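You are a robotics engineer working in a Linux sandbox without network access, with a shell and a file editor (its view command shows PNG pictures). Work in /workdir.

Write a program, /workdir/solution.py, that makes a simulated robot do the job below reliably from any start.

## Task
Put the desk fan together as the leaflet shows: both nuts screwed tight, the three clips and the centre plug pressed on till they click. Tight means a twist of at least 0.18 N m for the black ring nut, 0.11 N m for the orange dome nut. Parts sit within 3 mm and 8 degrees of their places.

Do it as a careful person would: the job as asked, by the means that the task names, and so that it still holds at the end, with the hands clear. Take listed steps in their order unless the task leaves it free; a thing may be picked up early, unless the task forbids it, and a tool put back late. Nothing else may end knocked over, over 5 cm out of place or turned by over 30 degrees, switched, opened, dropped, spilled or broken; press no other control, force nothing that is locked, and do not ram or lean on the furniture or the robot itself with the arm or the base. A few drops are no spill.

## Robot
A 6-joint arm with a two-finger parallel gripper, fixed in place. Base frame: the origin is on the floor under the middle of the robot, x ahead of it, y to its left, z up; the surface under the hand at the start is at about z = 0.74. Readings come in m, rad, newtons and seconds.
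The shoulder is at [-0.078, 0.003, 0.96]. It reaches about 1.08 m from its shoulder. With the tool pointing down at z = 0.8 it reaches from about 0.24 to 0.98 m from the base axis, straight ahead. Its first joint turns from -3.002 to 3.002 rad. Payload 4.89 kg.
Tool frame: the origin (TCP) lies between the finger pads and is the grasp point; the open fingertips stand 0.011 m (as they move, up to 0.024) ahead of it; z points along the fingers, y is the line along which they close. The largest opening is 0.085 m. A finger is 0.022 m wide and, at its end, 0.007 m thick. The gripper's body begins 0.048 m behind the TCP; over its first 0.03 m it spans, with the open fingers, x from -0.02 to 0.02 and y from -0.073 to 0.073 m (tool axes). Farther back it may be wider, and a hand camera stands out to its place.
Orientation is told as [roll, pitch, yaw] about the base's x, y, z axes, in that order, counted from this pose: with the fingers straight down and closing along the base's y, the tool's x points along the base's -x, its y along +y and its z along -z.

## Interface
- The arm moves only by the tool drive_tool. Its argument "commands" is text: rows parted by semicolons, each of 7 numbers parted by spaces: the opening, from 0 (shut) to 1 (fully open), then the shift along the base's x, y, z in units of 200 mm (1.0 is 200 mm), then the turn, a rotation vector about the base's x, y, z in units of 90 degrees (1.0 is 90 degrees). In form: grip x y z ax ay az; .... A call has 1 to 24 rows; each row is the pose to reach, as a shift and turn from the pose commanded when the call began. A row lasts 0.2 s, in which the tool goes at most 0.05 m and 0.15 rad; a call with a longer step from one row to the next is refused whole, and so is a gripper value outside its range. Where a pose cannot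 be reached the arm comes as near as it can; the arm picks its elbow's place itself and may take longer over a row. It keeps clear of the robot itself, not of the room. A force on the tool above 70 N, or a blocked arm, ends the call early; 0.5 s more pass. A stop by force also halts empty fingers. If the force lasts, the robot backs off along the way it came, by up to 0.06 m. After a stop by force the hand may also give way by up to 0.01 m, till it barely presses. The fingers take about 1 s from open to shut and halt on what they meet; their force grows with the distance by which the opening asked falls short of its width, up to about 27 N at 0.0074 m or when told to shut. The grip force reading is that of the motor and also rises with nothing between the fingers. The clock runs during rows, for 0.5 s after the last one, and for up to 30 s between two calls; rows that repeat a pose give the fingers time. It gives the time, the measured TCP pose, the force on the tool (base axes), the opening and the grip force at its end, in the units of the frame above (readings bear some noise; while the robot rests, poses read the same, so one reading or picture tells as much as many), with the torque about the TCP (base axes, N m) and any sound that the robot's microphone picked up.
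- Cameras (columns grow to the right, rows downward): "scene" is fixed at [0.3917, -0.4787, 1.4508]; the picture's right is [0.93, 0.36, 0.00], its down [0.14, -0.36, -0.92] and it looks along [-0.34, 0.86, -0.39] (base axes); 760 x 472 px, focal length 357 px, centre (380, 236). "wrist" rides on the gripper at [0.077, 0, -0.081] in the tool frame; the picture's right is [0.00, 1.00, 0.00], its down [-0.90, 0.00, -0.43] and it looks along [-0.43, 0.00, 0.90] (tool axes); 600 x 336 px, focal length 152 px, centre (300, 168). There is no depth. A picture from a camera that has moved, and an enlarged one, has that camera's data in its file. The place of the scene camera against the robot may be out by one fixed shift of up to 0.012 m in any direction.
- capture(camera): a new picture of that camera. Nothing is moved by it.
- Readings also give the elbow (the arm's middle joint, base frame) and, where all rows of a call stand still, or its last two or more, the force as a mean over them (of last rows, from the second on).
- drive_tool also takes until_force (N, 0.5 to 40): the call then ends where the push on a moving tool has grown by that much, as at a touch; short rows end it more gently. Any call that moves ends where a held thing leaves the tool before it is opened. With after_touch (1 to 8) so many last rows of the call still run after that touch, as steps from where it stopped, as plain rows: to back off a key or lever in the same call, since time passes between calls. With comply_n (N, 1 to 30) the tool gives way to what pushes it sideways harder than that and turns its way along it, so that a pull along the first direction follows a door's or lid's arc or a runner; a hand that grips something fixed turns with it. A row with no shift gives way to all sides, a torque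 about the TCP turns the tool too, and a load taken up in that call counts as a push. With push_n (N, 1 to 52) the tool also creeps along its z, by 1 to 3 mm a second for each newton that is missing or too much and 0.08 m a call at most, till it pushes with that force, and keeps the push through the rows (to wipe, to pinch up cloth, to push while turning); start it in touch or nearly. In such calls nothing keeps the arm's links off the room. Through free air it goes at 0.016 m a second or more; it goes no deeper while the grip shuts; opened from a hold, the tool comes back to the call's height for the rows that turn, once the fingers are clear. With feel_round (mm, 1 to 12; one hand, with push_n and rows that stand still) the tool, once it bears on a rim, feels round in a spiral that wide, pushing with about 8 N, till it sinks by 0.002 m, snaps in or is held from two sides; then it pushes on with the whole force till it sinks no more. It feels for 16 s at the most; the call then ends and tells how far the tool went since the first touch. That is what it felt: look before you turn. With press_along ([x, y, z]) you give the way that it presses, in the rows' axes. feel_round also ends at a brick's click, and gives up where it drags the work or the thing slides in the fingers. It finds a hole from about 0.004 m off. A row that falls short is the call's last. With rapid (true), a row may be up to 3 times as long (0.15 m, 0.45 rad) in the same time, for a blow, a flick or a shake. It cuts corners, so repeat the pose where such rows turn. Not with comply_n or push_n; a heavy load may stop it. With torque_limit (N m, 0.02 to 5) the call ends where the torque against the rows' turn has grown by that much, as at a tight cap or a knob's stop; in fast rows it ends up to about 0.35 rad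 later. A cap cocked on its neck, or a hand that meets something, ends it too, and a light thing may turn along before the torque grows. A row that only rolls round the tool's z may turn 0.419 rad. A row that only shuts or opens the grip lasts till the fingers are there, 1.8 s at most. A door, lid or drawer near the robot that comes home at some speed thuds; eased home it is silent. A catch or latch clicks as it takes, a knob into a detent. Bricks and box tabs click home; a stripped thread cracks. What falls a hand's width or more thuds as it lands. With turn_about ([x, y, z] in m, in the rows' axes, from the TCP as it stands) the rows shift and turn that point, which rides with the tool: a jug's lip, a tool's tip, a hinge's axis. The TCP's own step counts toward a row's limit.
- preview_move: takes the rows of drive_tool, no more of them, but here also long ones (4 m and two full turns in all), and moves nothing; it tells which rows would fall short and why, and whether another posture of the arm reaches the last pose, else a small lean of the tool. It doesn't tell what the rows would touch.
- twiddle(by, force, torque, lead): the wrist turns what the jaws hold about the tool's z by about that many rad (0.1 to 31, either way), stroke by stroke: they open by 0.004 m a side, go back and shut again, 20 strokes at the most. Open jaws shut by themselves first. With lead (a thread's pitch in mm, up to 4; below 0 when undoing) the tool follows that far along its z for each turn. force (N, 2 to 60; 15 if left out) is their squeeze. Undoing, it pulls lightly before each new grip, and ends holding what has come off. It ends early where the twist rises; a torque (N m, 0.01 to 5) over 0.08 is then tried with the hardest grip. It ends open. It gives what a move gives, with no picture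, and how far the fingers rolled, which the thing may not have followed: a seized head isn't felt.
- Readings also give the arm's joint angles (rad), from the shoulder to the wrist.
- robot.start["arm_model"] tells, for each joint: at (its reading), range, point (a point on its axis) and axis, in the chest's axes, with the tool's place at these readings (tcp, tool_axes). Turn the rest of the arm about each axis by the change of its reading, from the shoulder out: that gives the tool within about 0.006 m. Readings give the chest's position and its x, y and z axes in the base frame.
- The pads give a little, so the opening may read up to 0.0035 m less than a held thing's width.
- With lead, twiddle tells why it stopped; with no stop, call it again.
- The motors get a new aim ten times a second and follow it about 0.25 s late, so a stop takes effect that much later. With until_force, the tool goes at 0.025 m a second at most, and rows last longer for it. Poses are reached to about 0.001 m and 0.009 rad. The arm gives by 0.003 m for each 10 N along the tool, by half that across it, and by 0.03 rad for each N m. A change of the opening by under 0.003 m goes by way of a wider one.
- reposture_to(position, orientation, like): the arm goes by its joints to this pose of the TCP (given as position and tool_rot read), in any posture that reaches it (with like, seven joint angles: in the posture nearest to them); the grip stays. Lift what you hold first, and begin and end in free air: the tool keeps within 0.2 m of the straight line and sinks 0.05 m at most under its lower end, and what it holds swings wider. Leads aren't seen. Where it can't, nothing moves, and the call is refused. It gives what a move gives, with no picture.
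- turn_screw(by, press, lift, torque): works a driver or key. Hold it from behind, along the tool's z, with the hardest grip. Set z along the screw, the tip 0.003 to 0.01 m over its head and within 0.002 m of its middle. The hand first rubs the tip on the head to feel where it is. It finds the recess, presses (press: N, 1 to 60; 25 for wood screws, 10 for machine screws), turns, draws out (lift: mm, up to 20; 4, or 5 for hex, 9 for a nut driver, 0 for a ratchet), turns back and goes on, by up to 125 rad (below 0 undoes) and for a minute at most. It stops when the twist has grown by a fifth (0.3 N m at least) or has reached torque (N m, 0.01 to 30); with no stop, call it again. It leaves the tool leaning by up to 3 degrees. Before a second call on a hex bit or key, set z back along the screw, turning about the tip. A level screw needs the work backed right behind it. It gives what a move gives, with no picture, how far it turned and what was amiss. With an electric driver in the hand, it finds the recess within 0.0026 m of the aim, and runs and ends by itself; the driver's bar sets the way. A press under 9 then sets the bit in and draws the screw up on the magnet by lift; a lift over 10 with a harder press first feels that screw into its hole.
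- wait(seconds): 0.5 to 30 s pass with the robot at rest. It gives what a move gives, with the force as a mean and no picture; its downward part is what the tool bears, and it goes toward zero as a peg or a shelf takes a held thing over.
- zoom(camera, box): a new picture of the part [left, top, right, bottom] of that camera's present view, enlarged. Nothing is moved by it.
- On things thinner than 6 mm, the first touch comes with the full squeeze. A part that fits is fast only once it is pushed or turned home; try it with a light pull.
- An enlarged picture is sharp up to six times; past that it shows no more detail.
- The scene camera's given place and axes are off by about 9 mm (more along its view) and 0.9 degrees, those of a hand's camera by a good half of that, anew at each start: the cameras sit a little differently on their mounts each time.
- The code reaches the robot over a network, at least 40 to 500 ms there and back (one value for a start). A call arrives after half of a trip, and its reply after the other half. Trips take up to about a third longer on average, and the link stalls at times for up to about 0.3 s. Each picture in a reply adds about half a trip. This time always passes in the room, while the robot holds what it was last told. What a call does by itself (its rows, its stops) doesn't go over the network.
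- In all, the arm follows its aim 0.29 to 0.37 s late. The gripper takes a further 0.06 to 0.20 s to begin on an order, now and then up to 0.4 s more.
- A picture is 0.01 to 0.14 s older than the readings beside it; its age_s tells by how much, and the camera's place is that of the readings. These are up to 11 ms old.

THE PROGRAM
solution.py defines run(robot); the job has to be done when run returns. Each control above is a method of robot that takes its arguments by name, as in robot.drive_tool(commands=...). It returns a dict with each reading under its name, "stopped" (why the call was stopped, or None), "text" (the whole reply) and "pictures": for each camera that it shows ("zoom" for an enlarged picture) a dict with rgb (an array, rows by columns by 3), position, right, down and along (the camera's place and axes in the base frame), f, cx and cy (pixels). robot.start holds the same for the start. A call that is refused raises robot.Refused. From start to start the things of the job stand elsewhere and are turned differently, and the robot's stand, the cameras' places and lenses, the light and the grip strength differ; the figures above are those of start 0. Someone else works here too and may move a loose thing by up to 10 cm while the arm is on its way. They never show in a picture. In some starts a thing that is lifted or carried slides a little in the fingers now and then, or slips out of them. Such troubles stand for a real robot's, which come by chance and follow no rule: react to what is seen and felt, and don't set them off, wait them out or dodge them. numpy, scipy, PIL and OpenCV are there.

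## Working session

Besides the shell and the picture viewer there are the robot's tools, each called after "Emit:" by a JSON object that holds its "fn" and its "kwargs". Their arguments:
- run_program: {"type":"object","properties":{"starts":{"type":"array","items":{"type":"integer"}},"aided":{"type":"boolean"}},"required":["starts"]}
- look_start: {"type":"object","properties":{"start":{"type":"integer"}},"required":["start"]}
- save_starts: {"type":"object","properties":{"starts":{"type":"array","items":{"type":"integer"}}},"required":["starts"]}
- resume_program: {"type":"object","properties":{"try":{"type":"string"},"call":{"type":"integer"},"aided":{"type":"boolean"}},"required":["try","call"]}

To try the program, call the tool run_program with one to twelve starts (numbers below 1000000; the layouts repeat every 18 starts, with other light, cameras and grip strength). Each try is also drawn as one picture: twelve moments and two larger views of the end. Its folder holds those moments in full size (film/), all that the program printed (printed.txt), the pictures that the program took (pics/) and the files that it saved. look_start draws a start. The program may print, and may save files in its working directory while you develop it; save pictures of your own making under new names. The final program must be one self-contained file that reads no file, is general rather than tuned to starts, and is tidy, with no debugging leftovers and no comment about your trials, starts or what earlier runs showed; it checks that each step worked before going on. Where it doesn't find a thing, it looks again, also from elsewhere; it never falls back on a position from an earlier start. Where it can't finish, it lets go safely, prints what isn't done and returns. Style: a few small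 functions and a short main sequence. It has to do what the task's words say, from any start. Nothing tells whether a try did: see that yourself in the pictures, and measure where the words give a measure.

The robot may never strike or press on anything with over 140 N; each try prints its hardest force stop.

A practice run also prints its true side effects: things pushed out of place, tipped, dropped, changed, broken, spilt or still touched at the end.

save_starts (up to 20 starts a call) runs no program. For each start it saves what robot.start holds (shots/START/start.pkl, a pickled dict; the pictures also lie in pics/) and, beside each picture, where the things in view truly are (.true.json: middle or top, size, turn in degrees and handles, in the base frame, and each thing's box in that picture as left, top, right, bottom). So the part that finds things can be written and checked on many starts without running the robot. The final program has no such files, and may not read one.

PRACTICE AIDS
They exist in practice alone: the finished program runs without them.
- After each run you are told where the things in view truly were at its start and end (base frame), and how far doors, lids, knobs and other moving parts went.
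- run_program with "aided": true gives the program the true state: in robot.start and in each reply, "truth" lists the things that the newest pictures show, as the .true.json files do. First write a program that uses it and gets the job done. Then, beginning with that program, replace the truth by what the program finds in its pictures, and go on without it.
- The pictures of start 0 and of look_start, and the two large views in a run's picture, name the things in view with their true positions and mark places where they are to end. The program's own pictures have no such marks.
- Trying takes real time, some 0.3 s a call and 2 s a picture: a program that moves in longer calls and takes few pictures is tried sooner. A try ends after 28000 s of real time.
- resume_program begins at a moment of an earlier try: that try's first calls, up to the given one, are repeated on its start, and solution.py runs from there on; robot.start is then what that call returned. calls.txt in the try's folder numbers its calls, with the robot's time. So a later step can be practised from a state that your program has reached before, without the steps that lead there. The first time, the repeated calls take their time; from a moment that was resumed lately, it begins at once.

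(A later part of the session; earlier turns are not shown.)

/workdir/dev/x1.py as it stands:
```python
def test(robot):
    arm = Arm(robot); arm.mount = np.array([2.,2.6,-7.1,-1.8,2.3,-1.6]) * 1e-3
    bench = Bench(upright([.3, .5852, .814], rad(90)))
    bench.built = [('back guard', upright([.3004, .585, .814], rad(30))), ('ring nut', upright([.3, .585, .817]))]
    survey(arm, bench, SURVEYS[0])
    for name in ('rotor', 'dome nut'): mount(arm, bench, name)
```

Emit:
{"fn": "run_program", "kwargs": {"starts": [147,148,150,152,153,155,156,159,161,163,164,172]}}

```text
start 147: the program ran to its end; ended at 782 s after 385 calls; force stops 0; side effects: none; picture: runs/027_start147/film.png
truly, at the start (base frame, m): back guard middle [0.53, 0.476, 0.779], turned -25.0 degrees; blue rotor middle [0.28, 0.415, 0.759], turned -50.0 degrees; front guard middle [0.863, 0.157, 0.774], turned 140.0 degrees; black ring nut middle [0.518, 0.163, 0.747], turned 51.0 degrees; orange dome nut middle [0.822, -0.055, 0.76], turned 123.0 degrees; teal stud clip middle [0.629, 0.122, 0.76], turned -49.0 degrees; teal stud clip middle [0.709, 0.182, 0.76], turned -106.0 degrees; teal centre plug middle [0.694, -0.016, 0.751], turned 108.0 degrees; fan body middle [0.661, 0.308, 0.812], turned -45.0 degrees; fan kit board middle [0.651, 0.297, 0.772], turned -45.0 degrees
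truly, at the end (base frame, m): back guard middle [0.618, 0.266, 0.841], turned -47.0 degrees; blue rotor middle [0.628, 0.272, 0.851], turned -76.0 degrees; front guard middle [0.623, 0.281, 0.876], turned -167.0 degrees; black ring nut middle [0.624, 0.272, 0.824], turned 34.0 degrees; teal stud clip middle [0.717, 0.244, 0.866], turned 65.0 degrees; teal stud clip middle [0.603, 0.366, 0.866], turned -5.0 degrees; teal stud clip middle [0.554, 0.207, 0.866], turned -116.0 degrees; teal centre plug middle [0.624, 0.272, 0.899], turned 100.0 degrees; fan body middle [0.661, 0.307, 0.812], turned -47.0 degrees; fan kit board middle [0.651, 0.297, 0.772], turned -45.0 degrees; fan leaflet middle [0.846, 0.493, 0.873], turned -45.0 degrees
The fan is put together.

start 148: the program ran to its end; ended at 886 s after 462 calls; force stops 0; side effects: none; picture: runs/027_start148/film.png
truly, at the start (base frame, m): back guard middle [0.188, 0.662, 0.779], turned 20.0 degrees; blue rotor middle [-0.001, 0.45, 0.763], turned -89.0 degrees; front guard middle [0.613, 0.661, 0.774], turned -15.0 degrees; black ring nut middle [0.305, 0.415, 0.747], turned 22.0 degrees; orange dome nut middle [0.564, 0.423, 0.748], turned 71.0 degrees; teal stud clip middle [0.485, 0.43, 0.748], turned -43.0 degrees; teal stud clip middle [0.68, 0.435, 0.748], turned -33.0 degrees; teal stud clip middle [0.72, 0.407, 0.747], turned -159.0 degrees; teal centre plug middle [0.622, 0.437, 0.751], turned 170.0 degrees
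truly, at the end (base frame, m): back guard middle [0.398, 0.577, 0.841], turned -3.0 degrees; blue rotor middle [0.401, 0.582, 0.851], turned -133.0 degrees; front guard middle [0.398, 0.578, 0.876], turned -3.0 degrees; black ring nut middle [0.399, 0.586, 0.824], turned 8.0 degrees; teal stud clip middle [0.394, 0.49, 0.866], turned 15.0 degrees; teal stud clip middle [0.317, 0.638, 0.866], turned -82.0 degrees; teal stud clip middle [0.484, 0.63, 0.866], turned 113.0 degrees; teal centre plug middle [0.398, 0.587, 0.899], turned 167.0 degrees; fan body middle [0.4, 0.636, 0.812], turned -2.0 degrees; fan kit board middle [0.4, 0.62, 0.772], turned 0.0 degrees; fan leaflet middle [0.366, 0.899, 0.873], turned -1.0 degrees
The fan is put together.

start 150: the program ran to its end; ended at 778 s after 400 calls; force stops 0; side effects: none; picture: runs/027_start150/film.png
truly, at the start (base frame, m): back guard middle [0.088, 0.612, 0.779], turned 20.0 degrees; blue rotor middle [-0.054, 0.494, 0.765], turned 0.0 degrees; front guard middle [0.508, 0.611, 0.774], turned 112.0 degrees; black ring nut middle [0.324, 0.398, 0.755], turned 142.0 degrees; orange dome nut middle [0.224, 0.428, 0.76], turned -103.0 degrees; teal stud clip middle [0.482, 0.431, 0.76], turned 43.0 degrees; teal stud clip middle [0.581, 0.393, 0.748], turned -54.0 degrees; teal stud clip middle [0.436, 0.379, 0.748], turned -115.0 degrees; teal centre plug middle [0.725, 0.466, 0.763], turned 69.0 degrees; fan body middle [0.3, 0.585, 0.812], turned 0.0 degrees; red t-shirt middle [-0.164, 0.842, 0.774]
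truly, at the end (base frame, m): back guard middle [0.302, 0.525, 0.841], turned 0.0 degrees; blue rotor middle [0.304, 0.536, 0.851], turned -29.0 degrees; front guard middle [0.309, 0.538, 0.876], turned 120.0 degrees; black ring nut middle [0.301, 0.533, 0.824], turned 163.0 degrees; teal stud clip middle [0.218, 0.582, 0.866], turned -21.0 degrees; teal stud clip middle [0.385, 0.582, 0.866], turned 74.0 degrees; teal stud clip middle [0.301, 0.437, 0.866], turned -56.0 degrees; teal centre plug middle [0.302, 0.534, 0.899], turned 95.0 degrees; fan body middle [0.301, 0.583, 0.812], turned 0.0 degrees; fan kit board middle [0.3, 0.57, 0.772], turned 0.0 degrees; fan leaflet middle [0.278, 0.849, 0.873], turned -1.0 degrees
The fan is put together.

start 152: the program ran to its end; ended at 1068 s after 522 calls; force stops 0; side effects: none; picture: runs/027_start152/film.png
truly, at the start (base frame, m): back guard middle [0.088, 0.662, 0.779], turned 20.0 degrees; blue rotor middle [-0.116, 0.494, 0.765], turned -178.0 degrees; front guard middle [0.475, 0.664, 0.774], turned 178.0 degrees; black ring nut middle [0.072, 0.486, 0.759], turned 84.0 degrees; orange dome nut middle [0.336, 0.425, 0.749], turned -135.0 degrees; teal stud clip middle [0.659, 0.434, 0.748], turned -168.0 degrees; teal stud clip middle [0.625, 0.533, 0.76], turned -57.0 degrees; teal stud clip middle [0.78, 0.584, 0.748], turned -139.0 degrees; teal centre plug middle [0.689, 0.524, 0.763], turned 136.0 degrees; fan body middle [0.3, 0.635, 0.812], turned 0.0 degrees; fan kit board middle [0.3, 0.62, 0.772], turned 0.0 degrees
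truly, at the end (base frame, m): back guard middle [0.3, 0.578, 0.841], turned 0.0 degrees; blue rotor middle [0.296, 0.584, 0.851], turned 146.0 degrees; front guard middle [0.292, 0.591, 0.876], turned -120.0 degrees; black ring nut middle [0.299, 0.587, 0.824], turned 58.0 degrees; teal stud clip middle [0.299, 0.49, 0.866], turned -110.0 degrees; teal stud clip middle [0.216, 0.635, 0.866], turned -119.0 degrees; teal stud clip middle [0.383, 0.634, 0.866], turned 44.0 degrees; teal centre plug middle [0.3, 0.587, 0.899], turned 162.0 degrees; fan body middle [0.299, 0.637, 0.812], turned 0.0 degrees; fan kit board middle [0.3, 0.62, 0.772], turned 0.0 degrees; fan leaflet middle [0.3, 0.897, 0.873], turned 0.0 degrees
The fan is put together.

start 153: the program ran to its end; ended at 976 s after 454 calls; force stops 0; side effects: none; picture: runs/027_start153/film.png
truly, at the start (base frame, m): back guard middle [0.238, 0.612, 0.779], turned 20.0 degrees; blue rotor middle [0.023, 0.426, 0.765], turned 12.0 degrees; front guard middle [0.689, 0.599, 0.774], turned 102.0 degrees; black ring nut middle [0.245, 0.44, 0.759], turned 43.0 degrees; orange dome nut middle [0.531, 0.705, 0.76], turned -166.0 degrees; teal centre plug middle [0.623, 0.416, 0.763], turned 142.0 degrees; fan body middle [0.45, 0.585, 0.812], turned 0.0 degrees; fan kit board middle [0.45, 0.57, 0.772], turned 0.0 degrees; fan leaflet middle [0.45, 0.847, 0.873], turned 0.0 degrees
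truly, at the end (base frame, m): back guard middle [0.449, 0.524, 0.841], turned -1.0 degrees; blue rotor middle [0.452, 0.537, 0.851], turned -20.0 degrees; front guard middle [0.457, 0.537, 0.876], turned 119.0 degrees; black ring nut middle [0.449, 0.533, 0.824], turned 29.0 degrees; teal stud clip middle [0.367, 0.584, 0.866], turned 161.0 degrees; teal stud clip middle [0.447, 0.437, 0.866], turned 167.0 degrees; teal stud clip middle [0.534, 0.579, 0.866], turned -18.0 degrees; teal centre plug middle [0.449, 0.533, 0.899], turned 150.0 degrees; fan body middle [0.45, 0.583, 0.812], turned -1.0 degrees; fan kit board middle [0.45, 0.57, 0.772], turned 0.0 degrees; fan leaflet middle [0.45, 0.847, 0.873], turned 0.0 degrees
The fan is put together.

start 155: the program ran to its end; ended at 744 s after 395 calls; force stops 0; side effects: none; picture: runs/027_start155/film.png
truly, at the start (base frame, m): back guard middle [0.088, 0.612, 0.779], turned 20.0 degrees; blue rotor middle [-0.054, 0.494, 0.765], turned 0.0 degrees; front guard middle [0.486, 0.598, 0.774], turned -103.0 degrees; black ring nut middle [0.308, 0.423, 0.759], turned -51.0 degrees; orange dome nut middle [0.418, 0.373, 0.748], turned -103.0 degrees; teal stud clip middle [0.658, 0.382, 0.748], turned 132.0 degrees; teal stud clip middle [0.469, 0.461, 0.76], turned 105.0 degrees; teal stud clip middle [0.674, 0.435, 0.76], turned -86.0 degrees; teal centre plug middle [0.733, 0.452, 0.763], turned 8.0 degrees; fan body middle [0.3, 0.585, 0.812], turned 0.0 degrees; fan kit board middle [0.3, 0.57, 0.772], turned 0.0 degrees
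truly, at the end (base frame, m): back guard middle [0.3, 0.528, 0.841], turned -1.0 degrees; blue rotor middle [0.304, 0.539, 0.851], turned -39.0 degrees; front guard middle [0.293, 0.542, 0.876], turned -121.0 degrees; black ring nut middle [0.3, 0.537, 0.824], turned -3.0 degrees; teal stud clip middle [0.384, 0.584, 0.866], turned -35.0 degrees; teal stud clip middle [0.298, 0.44, 0.866], turned 149.0 degrees; teal stud clip middle [0.217, 0.586, 0.866], turned -148.0 degrees; teal centre plug middle [0.3, 0.537, 0.899], turned 41.0 degrees; fan body middle [0.301, 0.587, 0.812], turned -1.0 degrees; fan kit board middle [0.3, 0.57, 0.772], turned 0.0 degrees; fan leaflet middle [0.3, 0.847, 0.873], turned 0.0 degrees
The fan is put together.

start 156: the program ran to its end; ended at 940 s after 441 calls; force stops 0; side effects: none; picture: runs/027_start156/film.png
truly, at the start (base frame, m): back guard middle [0.238, 0.612, 0.779], turned 20.0 degrees; blue rotor middle [0.096, 0.494, 0.765], turned 0.0 degrees; front guard middle [0.706, 0.628, 0.774], turned 5.0 degrees; black ring nut middle [0.385, 0.43, 0.759], turned -80.0 degrees; orange dome nut middle [0.481, 0.713, 0.76], turned -157.0 degrees; teal stud clip middle [0.813, 0.356, 0.747], turned -4.0 degrees; teal stud clip middle [0.744, 0.365, 0.748], turned 14.0 degrees; teal stud clip middle [0.559, 0.427, 0.76], turned 144.0 degrees; teal centre plug middle [0.533, 0.376, 0.751], turned -150.0 degrees; fan body middle [0.45, 0.585, 0.812], turned 0.0 degrees; fan kit board middle [0.45, 0.57, 0.772], turned 0.0 degrees
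truly, at the end (base frame, m): back guard middle [0.449, 0.526, 0.841], turned -2.0 degrees; blue rotor middle [0.452, 0.538, 0.851], turned -32.0 degrees; front guard middle [0.448, 0.527, 0.876], turned -2.0 degrees; black ring nut middle [0.449, 0.535, 0.824], turned -68.0 degrees; teal stud clip middle [0.446, 0.438, 0.866], turned 43.0 degrees; teal stud clip middle [0.367, 0.586, 0.866], turned -39.0 degrees; teal stud clip middle [0.534, 0.58, 0.866], turned -98.0 degrees; teal centre plug middle [0.449, 0.535, 0.899], turned -154.0 degrees; fan body middle [0.45, 0.585, 0.812], turned -2.0 degrees; fan kit board middle [0.45, 0.57, 0.772], turned 0.0 degrees; fan leaflet middle [0.45, 0.847, 0.873], turned 0.0 degrees
The fan is put together.

start 159: the program ran to its end; ended at 909 s after 432 calls; force stops 0; side effects: none; picture: runs/027_start159/film.png
truly, at the start (base frame, m): back guard middle [0.83, -0.318, 0.779], turned -115.0 degrees; blue rotor middle [0.92, -0.075, 0.763], turned 32.0 degrees; front guard middle [0.555, -0.584, 0.774], turned -141.0 degrees; black ring nut middle [0.501, -0.372, 0.759], turned -117.0 degrees; orange dome nut middle [0.263, -0.559, 0.748], turned -153.0 degrees; teal stud clip middle [0.38, -0.463, 0.747], turned -132.0 degrees; teal stud clip middle [0.382, -0.431, 0.748], turned 92.0 degrees; teal stud clip middle [0.393, -0.735, 0.76], turned -139.0 degrees; teal centre plug middle [0.341, -0.78, 0.751], turned 48.0 degrees
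truly, at the end (base frame, m): back guard middle [0.621, -0.406, 0.841], turned -136.0 degrees; blue rotor middle [0.631, -0.412, 0.851], turned -63.0 degrees; front guard middle [0.622, -0.406, 0.876], turned -136.0 degrees; black ring nut middle [0.627, -0.412, 0.824], turned -110.0 degrees; teal stud clip middle [0.601, -0.505, 0.866], turned -114.0 degrees; teal stud clip middle [0.56, -0.343, 0.866], turned 120.0 degrees; teal stud clip middle [0.721, -0.389, 0.866], turned 132.0 degrees; teal centre plug middle [0.628, -0.413, 0.899], turned 128.0 degrees; fan body middle [0.662, -0.448, 0.812], turned -136.0 degrees; fan kit board middle [0.651, -0.438, 0.772], turned -135.0 degrees; fan leaflet middle [0.846, -0.634, 0.873], turned -135.0 degrees
The fan is put together.

start 161: the program ran to its end; ended at 843 s after 443 calls; force stops 0; side effects: none; picture: runs/027_start161/film.png
truly, at the start (base frame, m): back guard middle [0.138, 0.612, 0.779], turned 20.0 degrees; blue rotor middle [-0.062, 0.416, 0.765], turned -91.0 degrees; front guard middle [0.534, 0.603, 0.774], turned 94.0 degrees; black ring nut middle [-0.024, 0.532, 0.759], turned 13.0 degrees; orange dome nut middle [0.702, 0.641, 0.76], turned -46.0 degrees; teal centre plug middle [0.614, 0.395, 0.751], turned -56.0 degrees; fan body middle [0.35, 0.585, 0.812], turned 0.0 degrees; fan kit board middle [0.35, 0.57, 0.772], turned 0.0 degrees
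truly, at the end (base frame, m): back guard middle [0.349, 0.526, 0.841], turned -2.0 degrees; blue rotor middle [0.351, 0.531, 0.851], turned -133.0 degrees; front guard middle [0.357, 0.539, 0.876], turned 118.0 degrees; black ring nut middle [0.349, 0.535, 0.824], turned -25.0 degrees; teal stud clip middle [0.435, 0.579, 0.866], turned 63.0 degrees; teal stud clip middle [0.268, 0.586, 0.866], turned 127.0 degrees; teal stud clip middle [0.345, 0.438, 0.866], turned 14.0 degrees; teal centre plug middle [0.349, 0.535, 0.899], turned -92.0 degrees; fan body middle [0.35, 0.585, 0.812], turned -2.0 degrees; fan kit board middle [0.35, 0.57, 0.772], turned 0.0 degrees; fan leaflet middle [0.35, 0.847, 0.873], turned 0.0 degrees
The fan is put together.

start 163: the program ran to its end; ended at 789 s after 366 calls; force stops 0; side effects: none; picture: runs/027_start163/film.png
truly, at the start (base frame, m): back guard middle [0.47, 0.638, 0.779], turned -40.0 degrees; blue rotor middle [0.23, 0.53, 0.76], turned -156.0 degrees; front guard middle [0.76, 0.317, 0.774], turned -60.0 degrees; black ring nut middle [0.322, 0.427, 0.747], turned 171.0 degrees; orange dome nut middle [0.687, 0.112, 0.76], turned 165.0 degrees; teal stud clip middle [0.721, 0.151, 0.76], turned 75.0 degrees; teal stud clip middle [0.862, 0.176, 0.76], turned -122.0 degrees; teal stud clip middle [0.548, 0.302, 0.76], turned 143.0 degrees; teal centre plug middle [0.566, 0.18, 0.751], turned 143.0 degrees; fan body middle [0.59, 0.449, 0.812], turned -45.0 degrees; fan kit board middle [0.58, 0.438, 0.772], turned -45.0 degrees
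truly, at the end (base frame, m): back guard middle [0.551, 0.408, 0.841], turned -46.0 degrees; blue rotor middle [0.556, 0.411, 0.851], turned -179.0 degrees; front guard middle [0.551, 0.409, 0.876], turned -46.0 degrees; black ring nut middle [0.557, 0.414, 0.824], turned 152.0 degrees; teal stud clip middle [0.65, 0.388, 0.866], turned -119.0 degrees; teal stud clip middle [0.533, 0.508, 0.866], turned 151.0 degrees; teal stud clip middle [0.488, 0.347, 0.866], turned -179.0 degrees; teal centre plug middle [0.557, 0.415, 0.899], turned 157.0 degrees; fan body middle [0.592, 0.45, 0.812], turned -45.0 degrees; fan kit board middle [0.58, 0.439, 0.772], turned -45.0 degrees; fan leaflet middle [0.775, 0.634, 0.873], turned -45.0 degrees
The fan is put together.

start 164: the program ran to its end; ended at 768 s after 431 calls; force stops 0; side effects: none; picture: runs/027_start164/film.png
truly, at the start (base frame, m): back guard middle [0.188, 0.612, 0.779], turned 20.0 degrees; blue rotor middle [0.119, 0.378, 0.757], turned 159.0 degrees; front guard middle [0.567, 0.622, 0.774], turned -90.0 degrees; black ring nut middle [0.254, 0.368, 0.747], turned -22.0 degrees; orange dome nut middle [0.832, 0.482, 0.76], turned -91.0 degrees; teal centre plug middle [0.808, 0.59, 0.763], turned 78.0 degrees
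truly, at the end (base frame, m): back guard middle [0.399, 0.528, 0.841], turned -2.0 degrees; blue rotor middle [0.396, 0.534, 0.851], turned 143.0 degrees; front guard middle [0.392, 0.542, 0.876], turned -122.0 degrees; black ring nut middle [0.399, 0.537, 0.824], turned -85.0 degrees; teal stud clip middle [0.317, 0.588, 0.866], turned -18.0 degrees; teal stud clip middle [0.484, 0.582, 0.866], turned -126.0 degrees; teal stud clip middle [0.396, 0.44, 0.866], turned -143.0 degrees; teal centre plug middle [0.399, 0.537, 0.899], turned 95.0 degrees; fan body middle [0.4, 0.587, 0.812], turned -2.0 degrees; fan kit board middle [0.4, 0.57, 0.772], turned 0.0 degrees; fan leaflet middle [0.4, 0.847, 0.873], turned 0.0 degrees
The fan is put together.

start 172: the program ran to its end; ended at 988 s after 466 calls; force stops 0; side effects: none; picture: runs/027_start172/film.png
truly, at the start (base frame, m): back guard middle [0.188, 0.662, 0.779], turned 20.0 degrees; blue rotor middle [0.046, 0.544, 0.765], turned 0.0 degrees; front guard middle [0.577, 0.665, 0.774], turned 80.0 degrees; black ring nut middle [0.504, 0.427, 0.747], turned 117.0 degrees; orange dome nut middle [0.346, 0.473, 0.76], turned -58.0 degrees; teal stud clip middle [0.429, 0.498, 0.76], turned -136.0 degrees; teal centre plug middle [0.799, 0.635, 0.763], turned -92.0 degrees; fan body middle [0.4, 0.635, 0.812], turned 0.0 degrees; fan kit board middle [0.4, 0.62, 0.772], turned 0.0 degrees; fan leaflet middle [0.4, 0.897, 0.873], turned 0.0 degrees
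truly, at the end (base frame, m): back guard middle [0.401, 0.574, 0.841], turned 0.0 degrees; blue rotor middle [0.403, 0.586, 0.851], turned -29.0 degrees; front guard middle [0.408, 0.587, 0.876], turned 120.0 degrees; black ring nut middle [0.401, 0.583, 0.824], turned 102.0 degrees; teal stud clip middle [0.484, 0.632, 0.866], turned 125.0 degrees; teal stud clip middle [0.401, 0.487, 0.866], turned -73.0 degrees; teal stud clip middle [0.317, 0.631, 0.866], turned 127.0 degrees; teal centre plug middle [0.401, 0.583, 0.899], turned -83.0 degrees; fan body middle [0.4, 0.633, 0.812], turned 0.0 degrees; fan kit board middle [0.4, 0.62, 0.772], turned 0.0 degrees; fan leaflet middle [0.4, 0.897, 0.873], turned 0.0 degrees
The fan is put together.
```

```bash
cd /workdir && ls dev && python3 dev/an.py 027 | head -100
```

```text
an.py
an2.py
ba.py
base.py
base2.py
cal7.npy
dbg.py
dbg2.py
ed.py
fgroll.pkl
geo1.py
geo2.py
geo3.py
geo4.py
geo5.py
geo6.py
geo7.py
h.py
layouts.pkl
lg.py
lg.sh
lgs.sh
mk.sh
mkset.py
mont.py
ov.py
p1_vision.py
p2_arm.py
p3_bench.py
p4_job.py
reg.py
set.pkl
sol_017.py
sol_018.py
sol_023_dbg.py
sol_024_dbg.py
t1.py
t2.py
t3.py
t4.py
vis.py
x0.py
x1.py
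xdrop.py
xplan.py
z_debug.py
027_start147 L3 t782 picks 10: 107 set_down => The fan is put together.
027_start148 L4 t886 picks 12: 87 back guard p[184.7 670.2 751.7] tilt[0.1 0.1] yaw49.8 slid [ 0 -1  6  0]; 96 back guard p[184.7 670.2 751.7] tilt[0.1 0.1] yaw49.8 slid [ 0  1 -3  0]; 614 set_down; 624 clip p[722.8 400. 747.1] tilt[-82.7 -32.5] yaw17.0 put_on False; 721 clip p[679.9 434.9 740.3] tilt[-0. 0.] yaw-1.6 LOST w0.0102; 721 clip p[679.9 434.9 740.3] tilt[-0. 0.] yaw-1.6 insert False; 721 set_down; 730 clip p[679.9 434.9 740.3] tilt[-0. 0.] yaw-1.6 put_on False; 761 set_down; 772 clip p[219.9 673.7 758.2] tilt[ 80.7 -35.8] yaw56.7 put_on False; 870 press plug p[398. 586.6 888. ] tilt[0. 0.] yaw88.1 => The fan is put together.
027_start150 L6 t778 picks 11: 81 set_down; 163 ring nut p[393.1 318.4 739.9] tilt[-0. 0.] yaw17.1 pick False; 163 ring nut p[393.1 318.4 739.9] tilt[-0. 0.] yaw17.1 put_on False => The fan is put together.
027_start152 L8 t1068 picks 14: 393 set_down; 406 dome nut p[336.1 425.4 756. ] tilt[-56.7 169.3] yaw-129.3 put_on False; 448 set_down; 461 dome nut p[349.3 385.9 756.1] tilt[-36.8 174.5] yaw-140.8 put_on False; 504 set_down; 517 dome nut p[347.7 390.8 756.3] tilt[-49.4 172.8] yaw-138.5 put_on False; 562 set_down; 576 dome nut p[351. 388.2 756.2] tilt[ -5.6 177.8] yaw-159.9 put_on False; 610 set_down; 619 dome nut p[363.2 368. 752. ] tilt[-74.4 -47.4] yaw-7.7 put_on False => The fan is put together.
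027_start153 L9 t976 picks 12: 92 set_down; 134 set_down; 836 set_down; 847 clip p[861.3 582.9 751.8] tilt[-0. 0.] yaw9.5 put_on False => The fan is put together.
027_start155 L11 t744 picks 10: 78 set_down => The fan is put together.
027_start156 L12 t940 picks 12: 87 set_down; 600 front guard p[704.7 637.1 752.4] tilt[0. 0.1] yaw35.4 pick False; 600 front guard p[704.7 637.1 752.4] tilt[0. 0.1] yaw35.4 put_on False; 700 set_down; 710 clip p[812.2 348.8 746.5] tilt[-87.5 3.2] yaw-9.1 put_on False => The fan is put together.
027_start159 L15 t908 picks 11: 89 set_down; 714 set_down; 728 clip p[ 386.2 -468.3 746.7] tilt[-57.9 -65.9] yaw9.8 put_on False => The fan is put together.
027_start161 L17 t843 picks 12: 76 set_down; 566 set_down; 578 clip p[518. 382.1 755.8] tilt[ 4.4 -179.5] yaw-158.4 put_on False; 612 set_down; 627 clip p[485.6 380.7 747. ] tilt[82.8 35.1] yaw-57.6 put_on False => The fan is put together.
027_start163 L1 t788 picks 10: 87 set_down => The fan is put together.
027_start164 L2 t768 picks 10: 76 set_down => The fan is put together.
027_start172 L10 t988 picks 13: 76 dome nut p[346.9 473.2 750.8] tilt[0. 0.] yaw-0.1 pick False; 122 set_down; 167 set_down; 212 set_down; 270 back guard p[185.9 670.1 751.9] tilt[ 0.1 -0.3] yaw50.1 slid [ 0  1 -3  0] => The fan is put together.
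```

```bash
cd /workdir && cat dev/mk.sh && cat dev/p1_vision.py
```

```text
#!/bin/bash
# mk.sh -> clean; mk.sh z_debug.py [x1.py] -> with logging / a test
cd /workdir/dev; cat p1_vision.py p2_arm.py p3_bench.py p4_job.py "$@" > ../solution.py; python3 -m py_compile ../solution.py
"""Puts the desk fan together: back guard, ring nut, rotor, dome nut, front guard, three clips, centre plug.

Every part is found by fitting its known shape to the edges in pictures of the wrist camera: where it lies,
in the fingers, and again on the fan, to check the step. Lengths are in metres, shapes in millimetres.
"""
from collections import namedtuple
from itertools import product

import cv2
import numpy as np
from scipy.optimize import least_squares
from scipy.spatial.transform import Rotation

MM = 1e-3
X, Y, Z = np.eye(3)
SIDES = np.array([X, Y, -X, -Y])
rad = np.radians

# ---------------------------------------------------------------- geometry


def rot(vector):
    return cv2.Rodrigues(np.asarray(vector, float))[0]


def rotvec(matrix):
    return Rotation.from_matrix(matrix).as_rotvec()


def unit(v):
    return v / np.maximum(np.linalg.norm(v, axis=-1, keepdims=True), 1e-12)


def wrap(angle, period=2 * np.pi):
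    return (angle + period / 2) % period - period / 2


def heading(angle):
    return np.stack([np.cos(angle), np.sin(angle), 0 * angle], -1)


def bearing(v):
    return np.arctan2(v[1], v[0])


def between(a, b):
    return np.arccos(np.clip(a @ b, -1, 1))


def swing(a, b):
    """The shortest rotation that takes direction a to direction b."""
    normal = np.cross(a, b)
    return rot(between(a, b) * unit(normal if np.linalg.norm(normal) > 1e-9 else np.cross(a, X + 0.3 * Y)))


class Pose(namedtuple("Pose", "p R")):
    """A position and a rotation. A part has its origin in the middle of its underside and its axis along z."""

    def __matmul__(self, other):
        return Pose(self.p + self.R @ other.p, self.R @ other.R)

    def inverse(self):
        return Pose(-self.p @ self.R, self.R.T)

    def at(self, points):
        return self.p + points @ self.R.T

    def local(self, points):
        return (points - self.p) @ self.R

    def shifted(self, shift):
        return Pose(self.p + shift, self.R)

    def turned(self, turn, pivot):
        return Pose(pivot + turn @ (self.p - pivot), turn @ self.R)

    @property
    def axis(self):
        return self.R[:, 2]

    @property
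    def yaw(self):
        return bearing((swing(self.axis, Z) @ self.R)[:, 0])


def upright(position, yaw=0.0):
    return Pose(np.asarray(position, float), rot(yaw * Z))


# ---------------------------------------------------------------- the shapes of the parts


def outline(corners, step, closed=True, facing=Z):
    """Points, tangents and outward directions along a polygon that has the material on its left."""
    corners = np.asarray(corners, float)
    points, tangents = [], []
    for a, b in zip(corners if closed else corners[:-1], np.roll(corners, -1, 0)):
        count = max(1, round(np.linalg.norm(b - a) / step))
        points += [a + (b - a) * (i + 0.5) / count for i in range(count)]
        tangents += [unit(b - a)] * count
    return np.stack([np.array(points) * MM, tangents, np.cross(tangents, facing)])


def circle(radius, z, count, x=0.0, span=(0, 360)):
    """Like outline, for a circle; a falling span makes it the edge of a hole."""
    e = heading(rad(span[0] + (span[1] - span[0]) * (np.arange(count) + 0.5) / count))
    sense = np.sign(span[1] - span[0])
    return np.stack([(radius * e + [x, 0, z]) * MM, sense * np.cross(Z, e), sense * e])


def repeated(curves, times):
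    return [curve @ rot(2 * np.pi * k / times * Z).T for curve in curves for k in range(times)]


class Shape:
    """Turned solids, each a profile of (radius, height, is a sharp corner), further outlines, and creases in its ends.

    The edges that tell a part from its lookalikes, or from itself overturned, are drawn with many points.
    """

    def __init__(self, colour, radius, height, solids=(), curves=(), creases=(), symmetry=0, step=2.0):
        self.colour, self.symmetry, self.step = colour, symmetry, step * MM
        self.radius, self.height, self.middle = radius * MM, height * MM, height * MM / 2 * Z
        self.solids = [np.array(solid, float) * [MM, MM, 1] for solid in solids]
        self.curves, self.creases = curves, creases
        self.section = np.zeros((4 * 90, 4 * 110), np.uint8)
        for solid in solids:
            cv2.fillPoly(self.section, [np.round(4 * np.array(solid)[:, :2]).astype(np.int32) + [0, 4]], 1)
        self.section = cv2.erode(self.section, np.ones((3, 3), np.uint8))

    def holds(self, points):
        column = np.minimum(np.hypot(points[..., 0], points[..., 1]) * 4000 + 0.5, self.section.shape[1] - 1)
        row = np.clip(points[..., 2] * 4000 + 4.5, 0, self.section.shape[0] - 1)
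        return self.section[row.astype(int), column.astype(int)] > 0

    def turned_edges(self, solid, eye):
        """The corners and side lines of one solid that show from the eye; yields (curve, is silhouette)."""
        side = np.roll(solid[:, :2], -1, 0) - solid[:, :2]
        normal = unit(side[:, ::-1] * [1, -1])
        for i, (r, z, sharp) in enumerate(solid):
            if r == 0:
                continue
            e = heading(np.linspace(0, 2 * np.pi, max(16, int(2 * np.pi * r / self.step)), endpoint=False))
            before, after = (n[0] * (e @ eye - r) + n[1] * (eye[2] - z) > 0 for n in normal[[i - 1, i]])
            out = normal[i - 1] + normal[i]
            corner = np.stack([r * e + z * Z, e[:, [1, 0, 2]] * [-1, 1, 0], out[0] * e + out[1] * Z])
            if side[i - 1] @ normal[i] < 0 or side[i] @ normal[i - 1] < 0:
                yield corner[:, before != after], True
            if sharp:
                yield corner[:, before & after], False
            count = int(np.linalg.norm(side[i]) / self.step + 0.4)
            cosine = (r - normal[i, 1] * (eye[2] - z) / max(normal[i, 0], 1e-6)) / (np.hypot(*eye[:2]) + 1e-9)
            if normal[i, 0] > 0.2 and count and abs(cosine) < 1:
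                for e in heading(bearing(eye) + np.arccos(cosine) * np.array([1, -1])):
                    along = side[i, 0] * e + side[i, 1] * Z
                    points = r * e + z * Z + np.outer((np.arange(count) + 0.5) / count, along)
                    yield np.stack(np.broadcast_arrays(points, unit(along), normal[i, 0] * e + normal[i, 1] * Z)), True

    def edges(self, eye):
        """Points, tangents, outward directions and silhouette flags of all that the part does not hide itself."""
        found = [edge for solid in self.solids for edge in self.turned_edges(solid, eye)]
        found += [(curve, True) for curve in self.curves]
        found += [(c, False) for c in self.creases if (c[0, 0, 2] > self.middle[2]) == (eye[2] > c[0, 0, 2])]
        curve = np.concatenate([c for c, _ in found], 1)
        silhouette = np.concatenate([np.full(c.shape[1], flag) for c, flag in found])
        march = np.arange(1.0, min(2200 * self.radius, 80), 1.5)[:, None, None] * MM
        seen = ~self.holds(curve[0] + march * unit(eye - curve[0])).any(0)
        return (*curve[:, seen], silhouette[seen])


SLOT = [(31, 3.1, 3), (37, 3.1, 3), (38.5, 1.6, 3), (38.5, -1.6, 3), (37, -3.1, 3), (31, -3.1, 3), (29.5, -1.6, 3),
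        (29.5, 1.6, 3)]
BLADE = [(19, -11.5, 4), (28, -16.3, 4.2), (41.3, -21.3, 3.5), (54.4, -23.1, 4.5), (65.1, -6.8, 7.1), (69.5, 6.1, 10.3),
         (63.4, 21.7, 13), (49.2, 30.9, 18.6), (41.9, 20.2, 17), (31.4, 11.6, 17.2), (21.7, 7.2, 17.1)]
FLUTES = 14
TAB = [(87, -8.1, 40), (104.5, -8.1, 40), (104.5, 8.1, 40), (87, 8.1, 40)]
EYELETS = repeated([circle(8, 4, 24, 96.5, (-130, 130)), circle(3.6, 4, 16, 96.5, (360, 0))], 3)
SHAPES = {
    "motor": Shape("teal", 41, 0, symmetry=1, step=3, solids=[
        [(0, -30, 0), (41, -30, 0), (41, 0, 0), (0, 0, 0)]], curves=[
        outline([(50, -13, -13), (95, -13, -13)], 3, False), outline([(95, 13, -13), (50, 13, -13)], 3, False)]),
    "boss": Shape("white", 14, 24, step=1.2, solids=[
        [(0, 0, 0), (13.9, 0, 0), (13.9, 12.2, 0), (12.8, 14.4, 0), (0, 14.4, 0)]]),
    "board": Shape("orange", 440, 0, curves=[
        outline([(-125, -440, -62), (195, -440, -62), (195, 440, -62), (-125, 440, -62)], 20)]),
    "back guard": Shape("white", 85.5, 40, symmetry=3, step=7, solids=[
        [(14.65, 0, 0), (42, 0, 0), (42, 3, 1), (14.65, 3, 1)],
        [(82.3, 28, 0), (85.4, 28, 0), (85.4, 40, 1), (82.3, 40, 1)]],
        curves=[circle(14.65, 3, 16, span=(360, 0))] + repeated([outline(SLOT, 2), outline(TAB, 3, False)], 3)),
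    "front guard": Shape("white", 85.5, 44, symmetry=3, step=7, solids=[
        [(82.4, 0, 0), (85.5, 0, 0), (85.5, 10, 0), (82.4, 10, 0)],
        [(0, 33, 0), (21.4, 33, 0), (21.4, 43.1, 0), (0, 43.1, 0)]],
        curves=[circle(21.4, 43.1, 120), circle(5.2, 42.5, 40, span=(360, 0))] + [curve[:, ::2] for curve in EYELETS]),
    "eyelets": Shape("white", 105, 4, curves=EYELETS),
    "rotor": Shape("blue", 69, 26, symmetry=5, curves=repeated([outline(BLADE, 6, False, unit(Z - 0.5 * Y))], 5),
                   creases=[circle(r, z, count) for z in (0.3, 25.7) for r, count in ((18.9, 60), (4.25, 24))]),
    "ring nut": Shape("black", 23, 14, step=3, solids=[
        [(14.45, 0, 1), (22.9, 0.4, 0), (22.7, 12.6, 0), (21.2, 13.8, 0), (14.4, 13.8, 1)]]),
    "dome nut": Shape("orange", 14, 17, step=2, solids=[
        [(0, 12, 0), (4.3, 12, 0), (4.3, 0.8, 1), (5.1, 0, 0), (13.85, 0, 1), (13.7, 11.7, 0), (11.4, 13.8, 0),
         (6, 16.2, 0), (0, 17, 0)]], creases=[circle(4.3, 0.7, 60)]),
    "clip": Shape("teal", 7.2, 16, step=1.2, solids=[
        [(0, 10, 0), (2.9, 10, 0), (2.9, 1.2, 1), (4.2, 0, 0), (7.1, 0, 1), (7.1, 11.4, 1), (7.1, 12.1, 0),
         (6.1, 14.5, 1), (0, 16, 0)]], creases=[circle(2.9, 1.1, 30)]),
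    "plug": Shape("teal", 19.5, 22, step=2.5, solids=[
        [(0, 0, 0), (3.6, 0, 0), (4.8, 2, 0), (4.9, 9.9, 0), (19.4, 9.9, 1), (19.4, 17.8, 1), (12, 21, 0), (0, 22, 0)]],
        creases=[circle(3.5, 0, 60)]),
}

# ---------------------------------------------------------------- pictures

DOWN = np.diag([-1.0, 1.0, -1.0])
CAMERA = Pose(np.array([0.077, 0, -0.0814]), np.array([[0, 1, 0], [-0.9027, 0, -0.4303], [-0.4303, 0, 0.9027]]).T)


def fingertip(width):
    """How far the fingertips stand ahead of the TCP."""
    return np.interp(width, [0.02, 0.043, 0.065, 0.085], [0.0238, 0.0221, 0.018, 0.011])


class View:
    """A picture and its camera. mount corrects how the camera sits; width is the opening of the fingers."""

    def __init__(self, picture, mount, width):
        self.given = Pose(np.array(picture["position"]), np.array([picture[k] for k in ("right", "down", "along")]).T)
        self.tool, self.width = self.given @ CAMERA.inverse(), width
        self.f, self.centre = picture["f"], np.array([picture["cx"], picture["cy"]]) - 0.5
        self.rgb, self.maps = picture["rgb"].astype(np.float32), {}
        self.remount(mount)

    def remount(self, mount):
        self.camera = self.given @ Pose(mount[:3], rot(mount[3:]))

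    def project(self, points):
        q = self.camera.local(points)
        return self.centre + self.f * q[..., :2] / np.maximum(q[..., 2:], 1e-3)

    def shows(self, points, margin=3):
        """Whether points are in the picture and not behind the fingers."""
        u = self.project(points)
        seen = ((u > margin) & (u < np.array(self.rgb.shape[1::-1]) - margin)).all(-1)
        q, eye, tip = self.tool.local(points), self.tool.local(self.camera.p), fingertip(self.width)
        for x in (0.012, 0.0, -0.012):
            share = (x - eye[0]) / np.minimum(q[..., 0] - eye[0], -1e-6)
            gap = np.abs(eye[1] + share * (q[..., 1] - eye[1])) - self.width / 2
            back = tip - eye[2] - share * (q[..., 2] - eye[2])
            finger = (back > -MM) & (gap > 0.3 * MM) & (gap < 0.016) | (back > 0.026) & (gap > 0) | (back > 0.065)
            seen &= ~(finger & (share < 1))
        return seen

    def map(self, colour, blur):
        """How much each pixel has the colour, in units of a clear difference; for None, the picture itself."""
        key = colour, round(2 * np.log2(blur))
        if key not in self.maps:
            r, g, b = np.moveaxis(np.log(cv2.GaussianBlur(self.rgb, (0, 0), 0.6) + 12), 2, 0)
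            image = {
                None: lambda: 14 * np.sqrt(self.rgb + 12),
                "teal": lambda: np.clip(np.minimum(g, b) - r - 2 * np.maximum(b - g - 0.1, 0), 0, 0.35) / 0.15,
                "blue": lambda: np.clip(np.minimum(b - g, 0.6 * (b - r)), 0.03, 0.25) / 0.1,
                "orange": lambda: np.clip(np.minimum(r - g, 0.7 * (r - b)), 0.15, 0.8) / 0.12,
                "white": lambda: np.minimum(np.minimum(r, g), b) / 0.25,
                "black": lambda: -np.maximum(np.maximum(r, g), b) / 0.35}[colour]()
            self.maps[key] = cv2.GaussianBlur(image.astype(np.float32), (0, 0), 2 ** (key[1] / 2))
        return self.maps[key]

    def sample(self, image, pixels):
        pixels = pixels.astype(np.float32)
        return cv2.remap(image, pixels[..., 0], pixels[..., 1], cv2.INTER_LINEAR, borderMode=cv2.BORDER_REPLICATE)


Edges = namedtuple("Edges", "view points normals pixels strength grain contrast")


def find_edges(view, shape, pose, reach):
    """Looks for each edge of a shape within reach of where the pose puts it. No reach means a close look."""
    points, tangents, outward, silhouette = shape.edges(pose.local(view.camera.p))
    keep = view.shows(pose.at(points)) & (silhouette | (not reach))
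    points, tangents, outward, silhouette = points[keep], tangents[keep], outward[keep], silhouette[keep]
    if len(points) < 8:
        return None
    u = view.project(pose.at(points))
    normals = unit((view.project(pose.at(points + 1e-4 * tangents)) - u)[:, ::-1] * [1, -1])
    normals *= np.sign(((view.project(pose.at(points + 1e-4 * outward)) - u) * normals).sum(1))[:, None]
    scale = view.f / view.camera.local(pose.p)[2]
    grain = max(1.0, 0.25 * MM * scale)
    step = max(0.5 * grain, reach * scale / 7)
    offsets = step * np.arange(-10, 11)
    line = u[:, None] + offsets[:, None] * normals[:, None]
    level = view.sample(view.map(shape.colour, max(0.6, 0.6 * step)), line)
    if reach:
        response = np.maximum(level[:, 2:-4] - level[:, 4:-2], 0) * 1.5
    else:
        colours = view.sample(view.map(None, 0.7 * grain), line)
        response = np.linalg.norm(colours[:, 2:-4] - colours[:, 4:-2], axis=2) / 5
        response *= np.where(silhouette[:, None], np.clip(level[:, :-6] - level[:, 6:] + 0.3, 0.05, 1), 1)
    rows, offsets = np.arange(len(u)), offsets[3:-3]
    best = np.argmax((np.sqrt(response) * np.exp(-0.25 * (offsets / offsets[-1]) ** 2))[:, 1:-1], 1) + 1
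    a, b, c = (response[rows, best + k] for k in (-1, 0, 1))
    offset = offsets[best] + step * np.clip(0.5 * (a - c) / np.minimum(a - 2 * b + c, -1e-6), -1, 1)
    strength = np.clip(1.5 * b - 0.4, 0, 1) * (b >= a) * (b >= c)
    drop = np.clip(2 * (level[:, :5].mean(1) - level[:, -5:].mean(1)), 0, 1)
    contrast = drop[silhouette].sum() / (silhouette.sum() + 1)
    return Edges(view, points, normals, u + offset[:, None] * normals, strength, grain, contrast)


def misses(edges, pose):
    return ((edges.view.project(pose.at(edges.points)) - edges.pixels) * edges.normals).sum(1)


def hits(edges, pose):
    return edges.strength / (1 + (misses(edges, pose) / 1.5 / edges.grain) ** 4)


def agreement(view, shape, pose):
    """For each visible edge point of a shape, how well the picture shows it there, in the shape's colour."""
    edges = find_edges(view, shape, pose, 0)
    return min(1, edges.contrast / 0.3) * hits(edges, pose) if edges else np.zeros(1)


def refine(views, shape, guess, spread, reaches):
    """Pulls a guessed pose onto the edges. spread is a 6 x 6 covariance: how far it may shift and turn."""
    pose, stiffness = guess, np.linalg.inv(spread)
    for reach in reaches:
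        found = [e for e in (find_edges(view, shape, pose, reach) for view in views) if e]
        for narrowing in (1.0, 0.6, 0.4):
            middle = pose.at(shape.middle)
            hessian = stiffness.copy()
            gradient = stiffness @ np.r_[middle - guess.at(shape.middle), cv2.Rodrigues(pose.R @ guess.R.T)[0][:, 0]]
            for edges in found:
                view, points, miss = edges.view, pose.at(edges.points), misses(edges, pose)
                q = view.camera.local(points)
                pull = np.c_[edges.normals, -(edges.normals * q[:, :2]).sum(1) / q[:, 2]] @ view.camera.R.T
                jacobian = np.c_[pull, np.cross(points - middle, pull)] * view.f / q[:, 2:]
                scale = narrowing * max(2 * edges.grain, 0.6 * reach * view.f / q[:, 2].mean())
                weight = edges.strength / (scale ** 2 + miss ** 2)
                hessian += jacobian.T @ (weight[:, None] * jacobian)
                gradient += jacobian.T @ (weight * miss)
            change = -np.linalg.solve(hessian, gradient)
            pose = pose.turned(rot(change[3:]), middle).shifted(change[:3])
    return pose


Fit = namedtuple("Fit", "score pose")


def score(view, shape, pose):
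    """The share of a shape's edges that a picture shows, allowing for a slight error of the camera."""
    return agreement(view, shape, refine([view], shape, pose, spread_of(0.2, 0.1), (0,))).mean()


def fit(views, shape, guesses, spread, reach):
    """The guess that explains the most edges after refining. Its score is that of the picture that agrees least."""
    poses = [refine(views, shape, guess, spread, (reach, reach / 2, reach / 4, 0, 0)) for guess in guesses]
    best = max(poses, key=lambda pose: sum((agreement(view, shape, pose) - 0.3).sum() for view in views))
    best = refine(views, shape, best, spread, (0, 0))
    return Fit(min(score(view, shape, best) for view in views), best)


def fit_part(views, name, guesses, spread, reach):
    """Like fit. Only its eyelets tell how the front guard is turned, so they are looked for all round it."""
    def evidence(pose):
        found = filter(None, (find_edges(view, SHAPES["eyelets"], pose, 0) for view in views))
        return sum((hits(edges, pose) - 0.3).sum() for edges in found)

    first = fit(views, SHAPES[name], guesses, spread, reach)
    if name != "front guard":
        return first
    best = max((first.pose @ upright(0 * Z, turn) for turn in rad(np.arange(-60, 60))), key=evidence)
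    return fit(views, SHAPES[name], [best], spread, 0) if evidence(best) > evidence(first.pose) + 4 else first


def spread_of(shifts, turns, axes=np.eye(3)):
    """A covariance from deviations along (mm) and about (degrees) three axes."""
    frame = np.kron(np.eye(2), axes)
    return frame @ np.diag(np.r_[np.ones(3) * shifts * MM, rad(np.ones(3) * turns)] ** 2) @ frame.T
```

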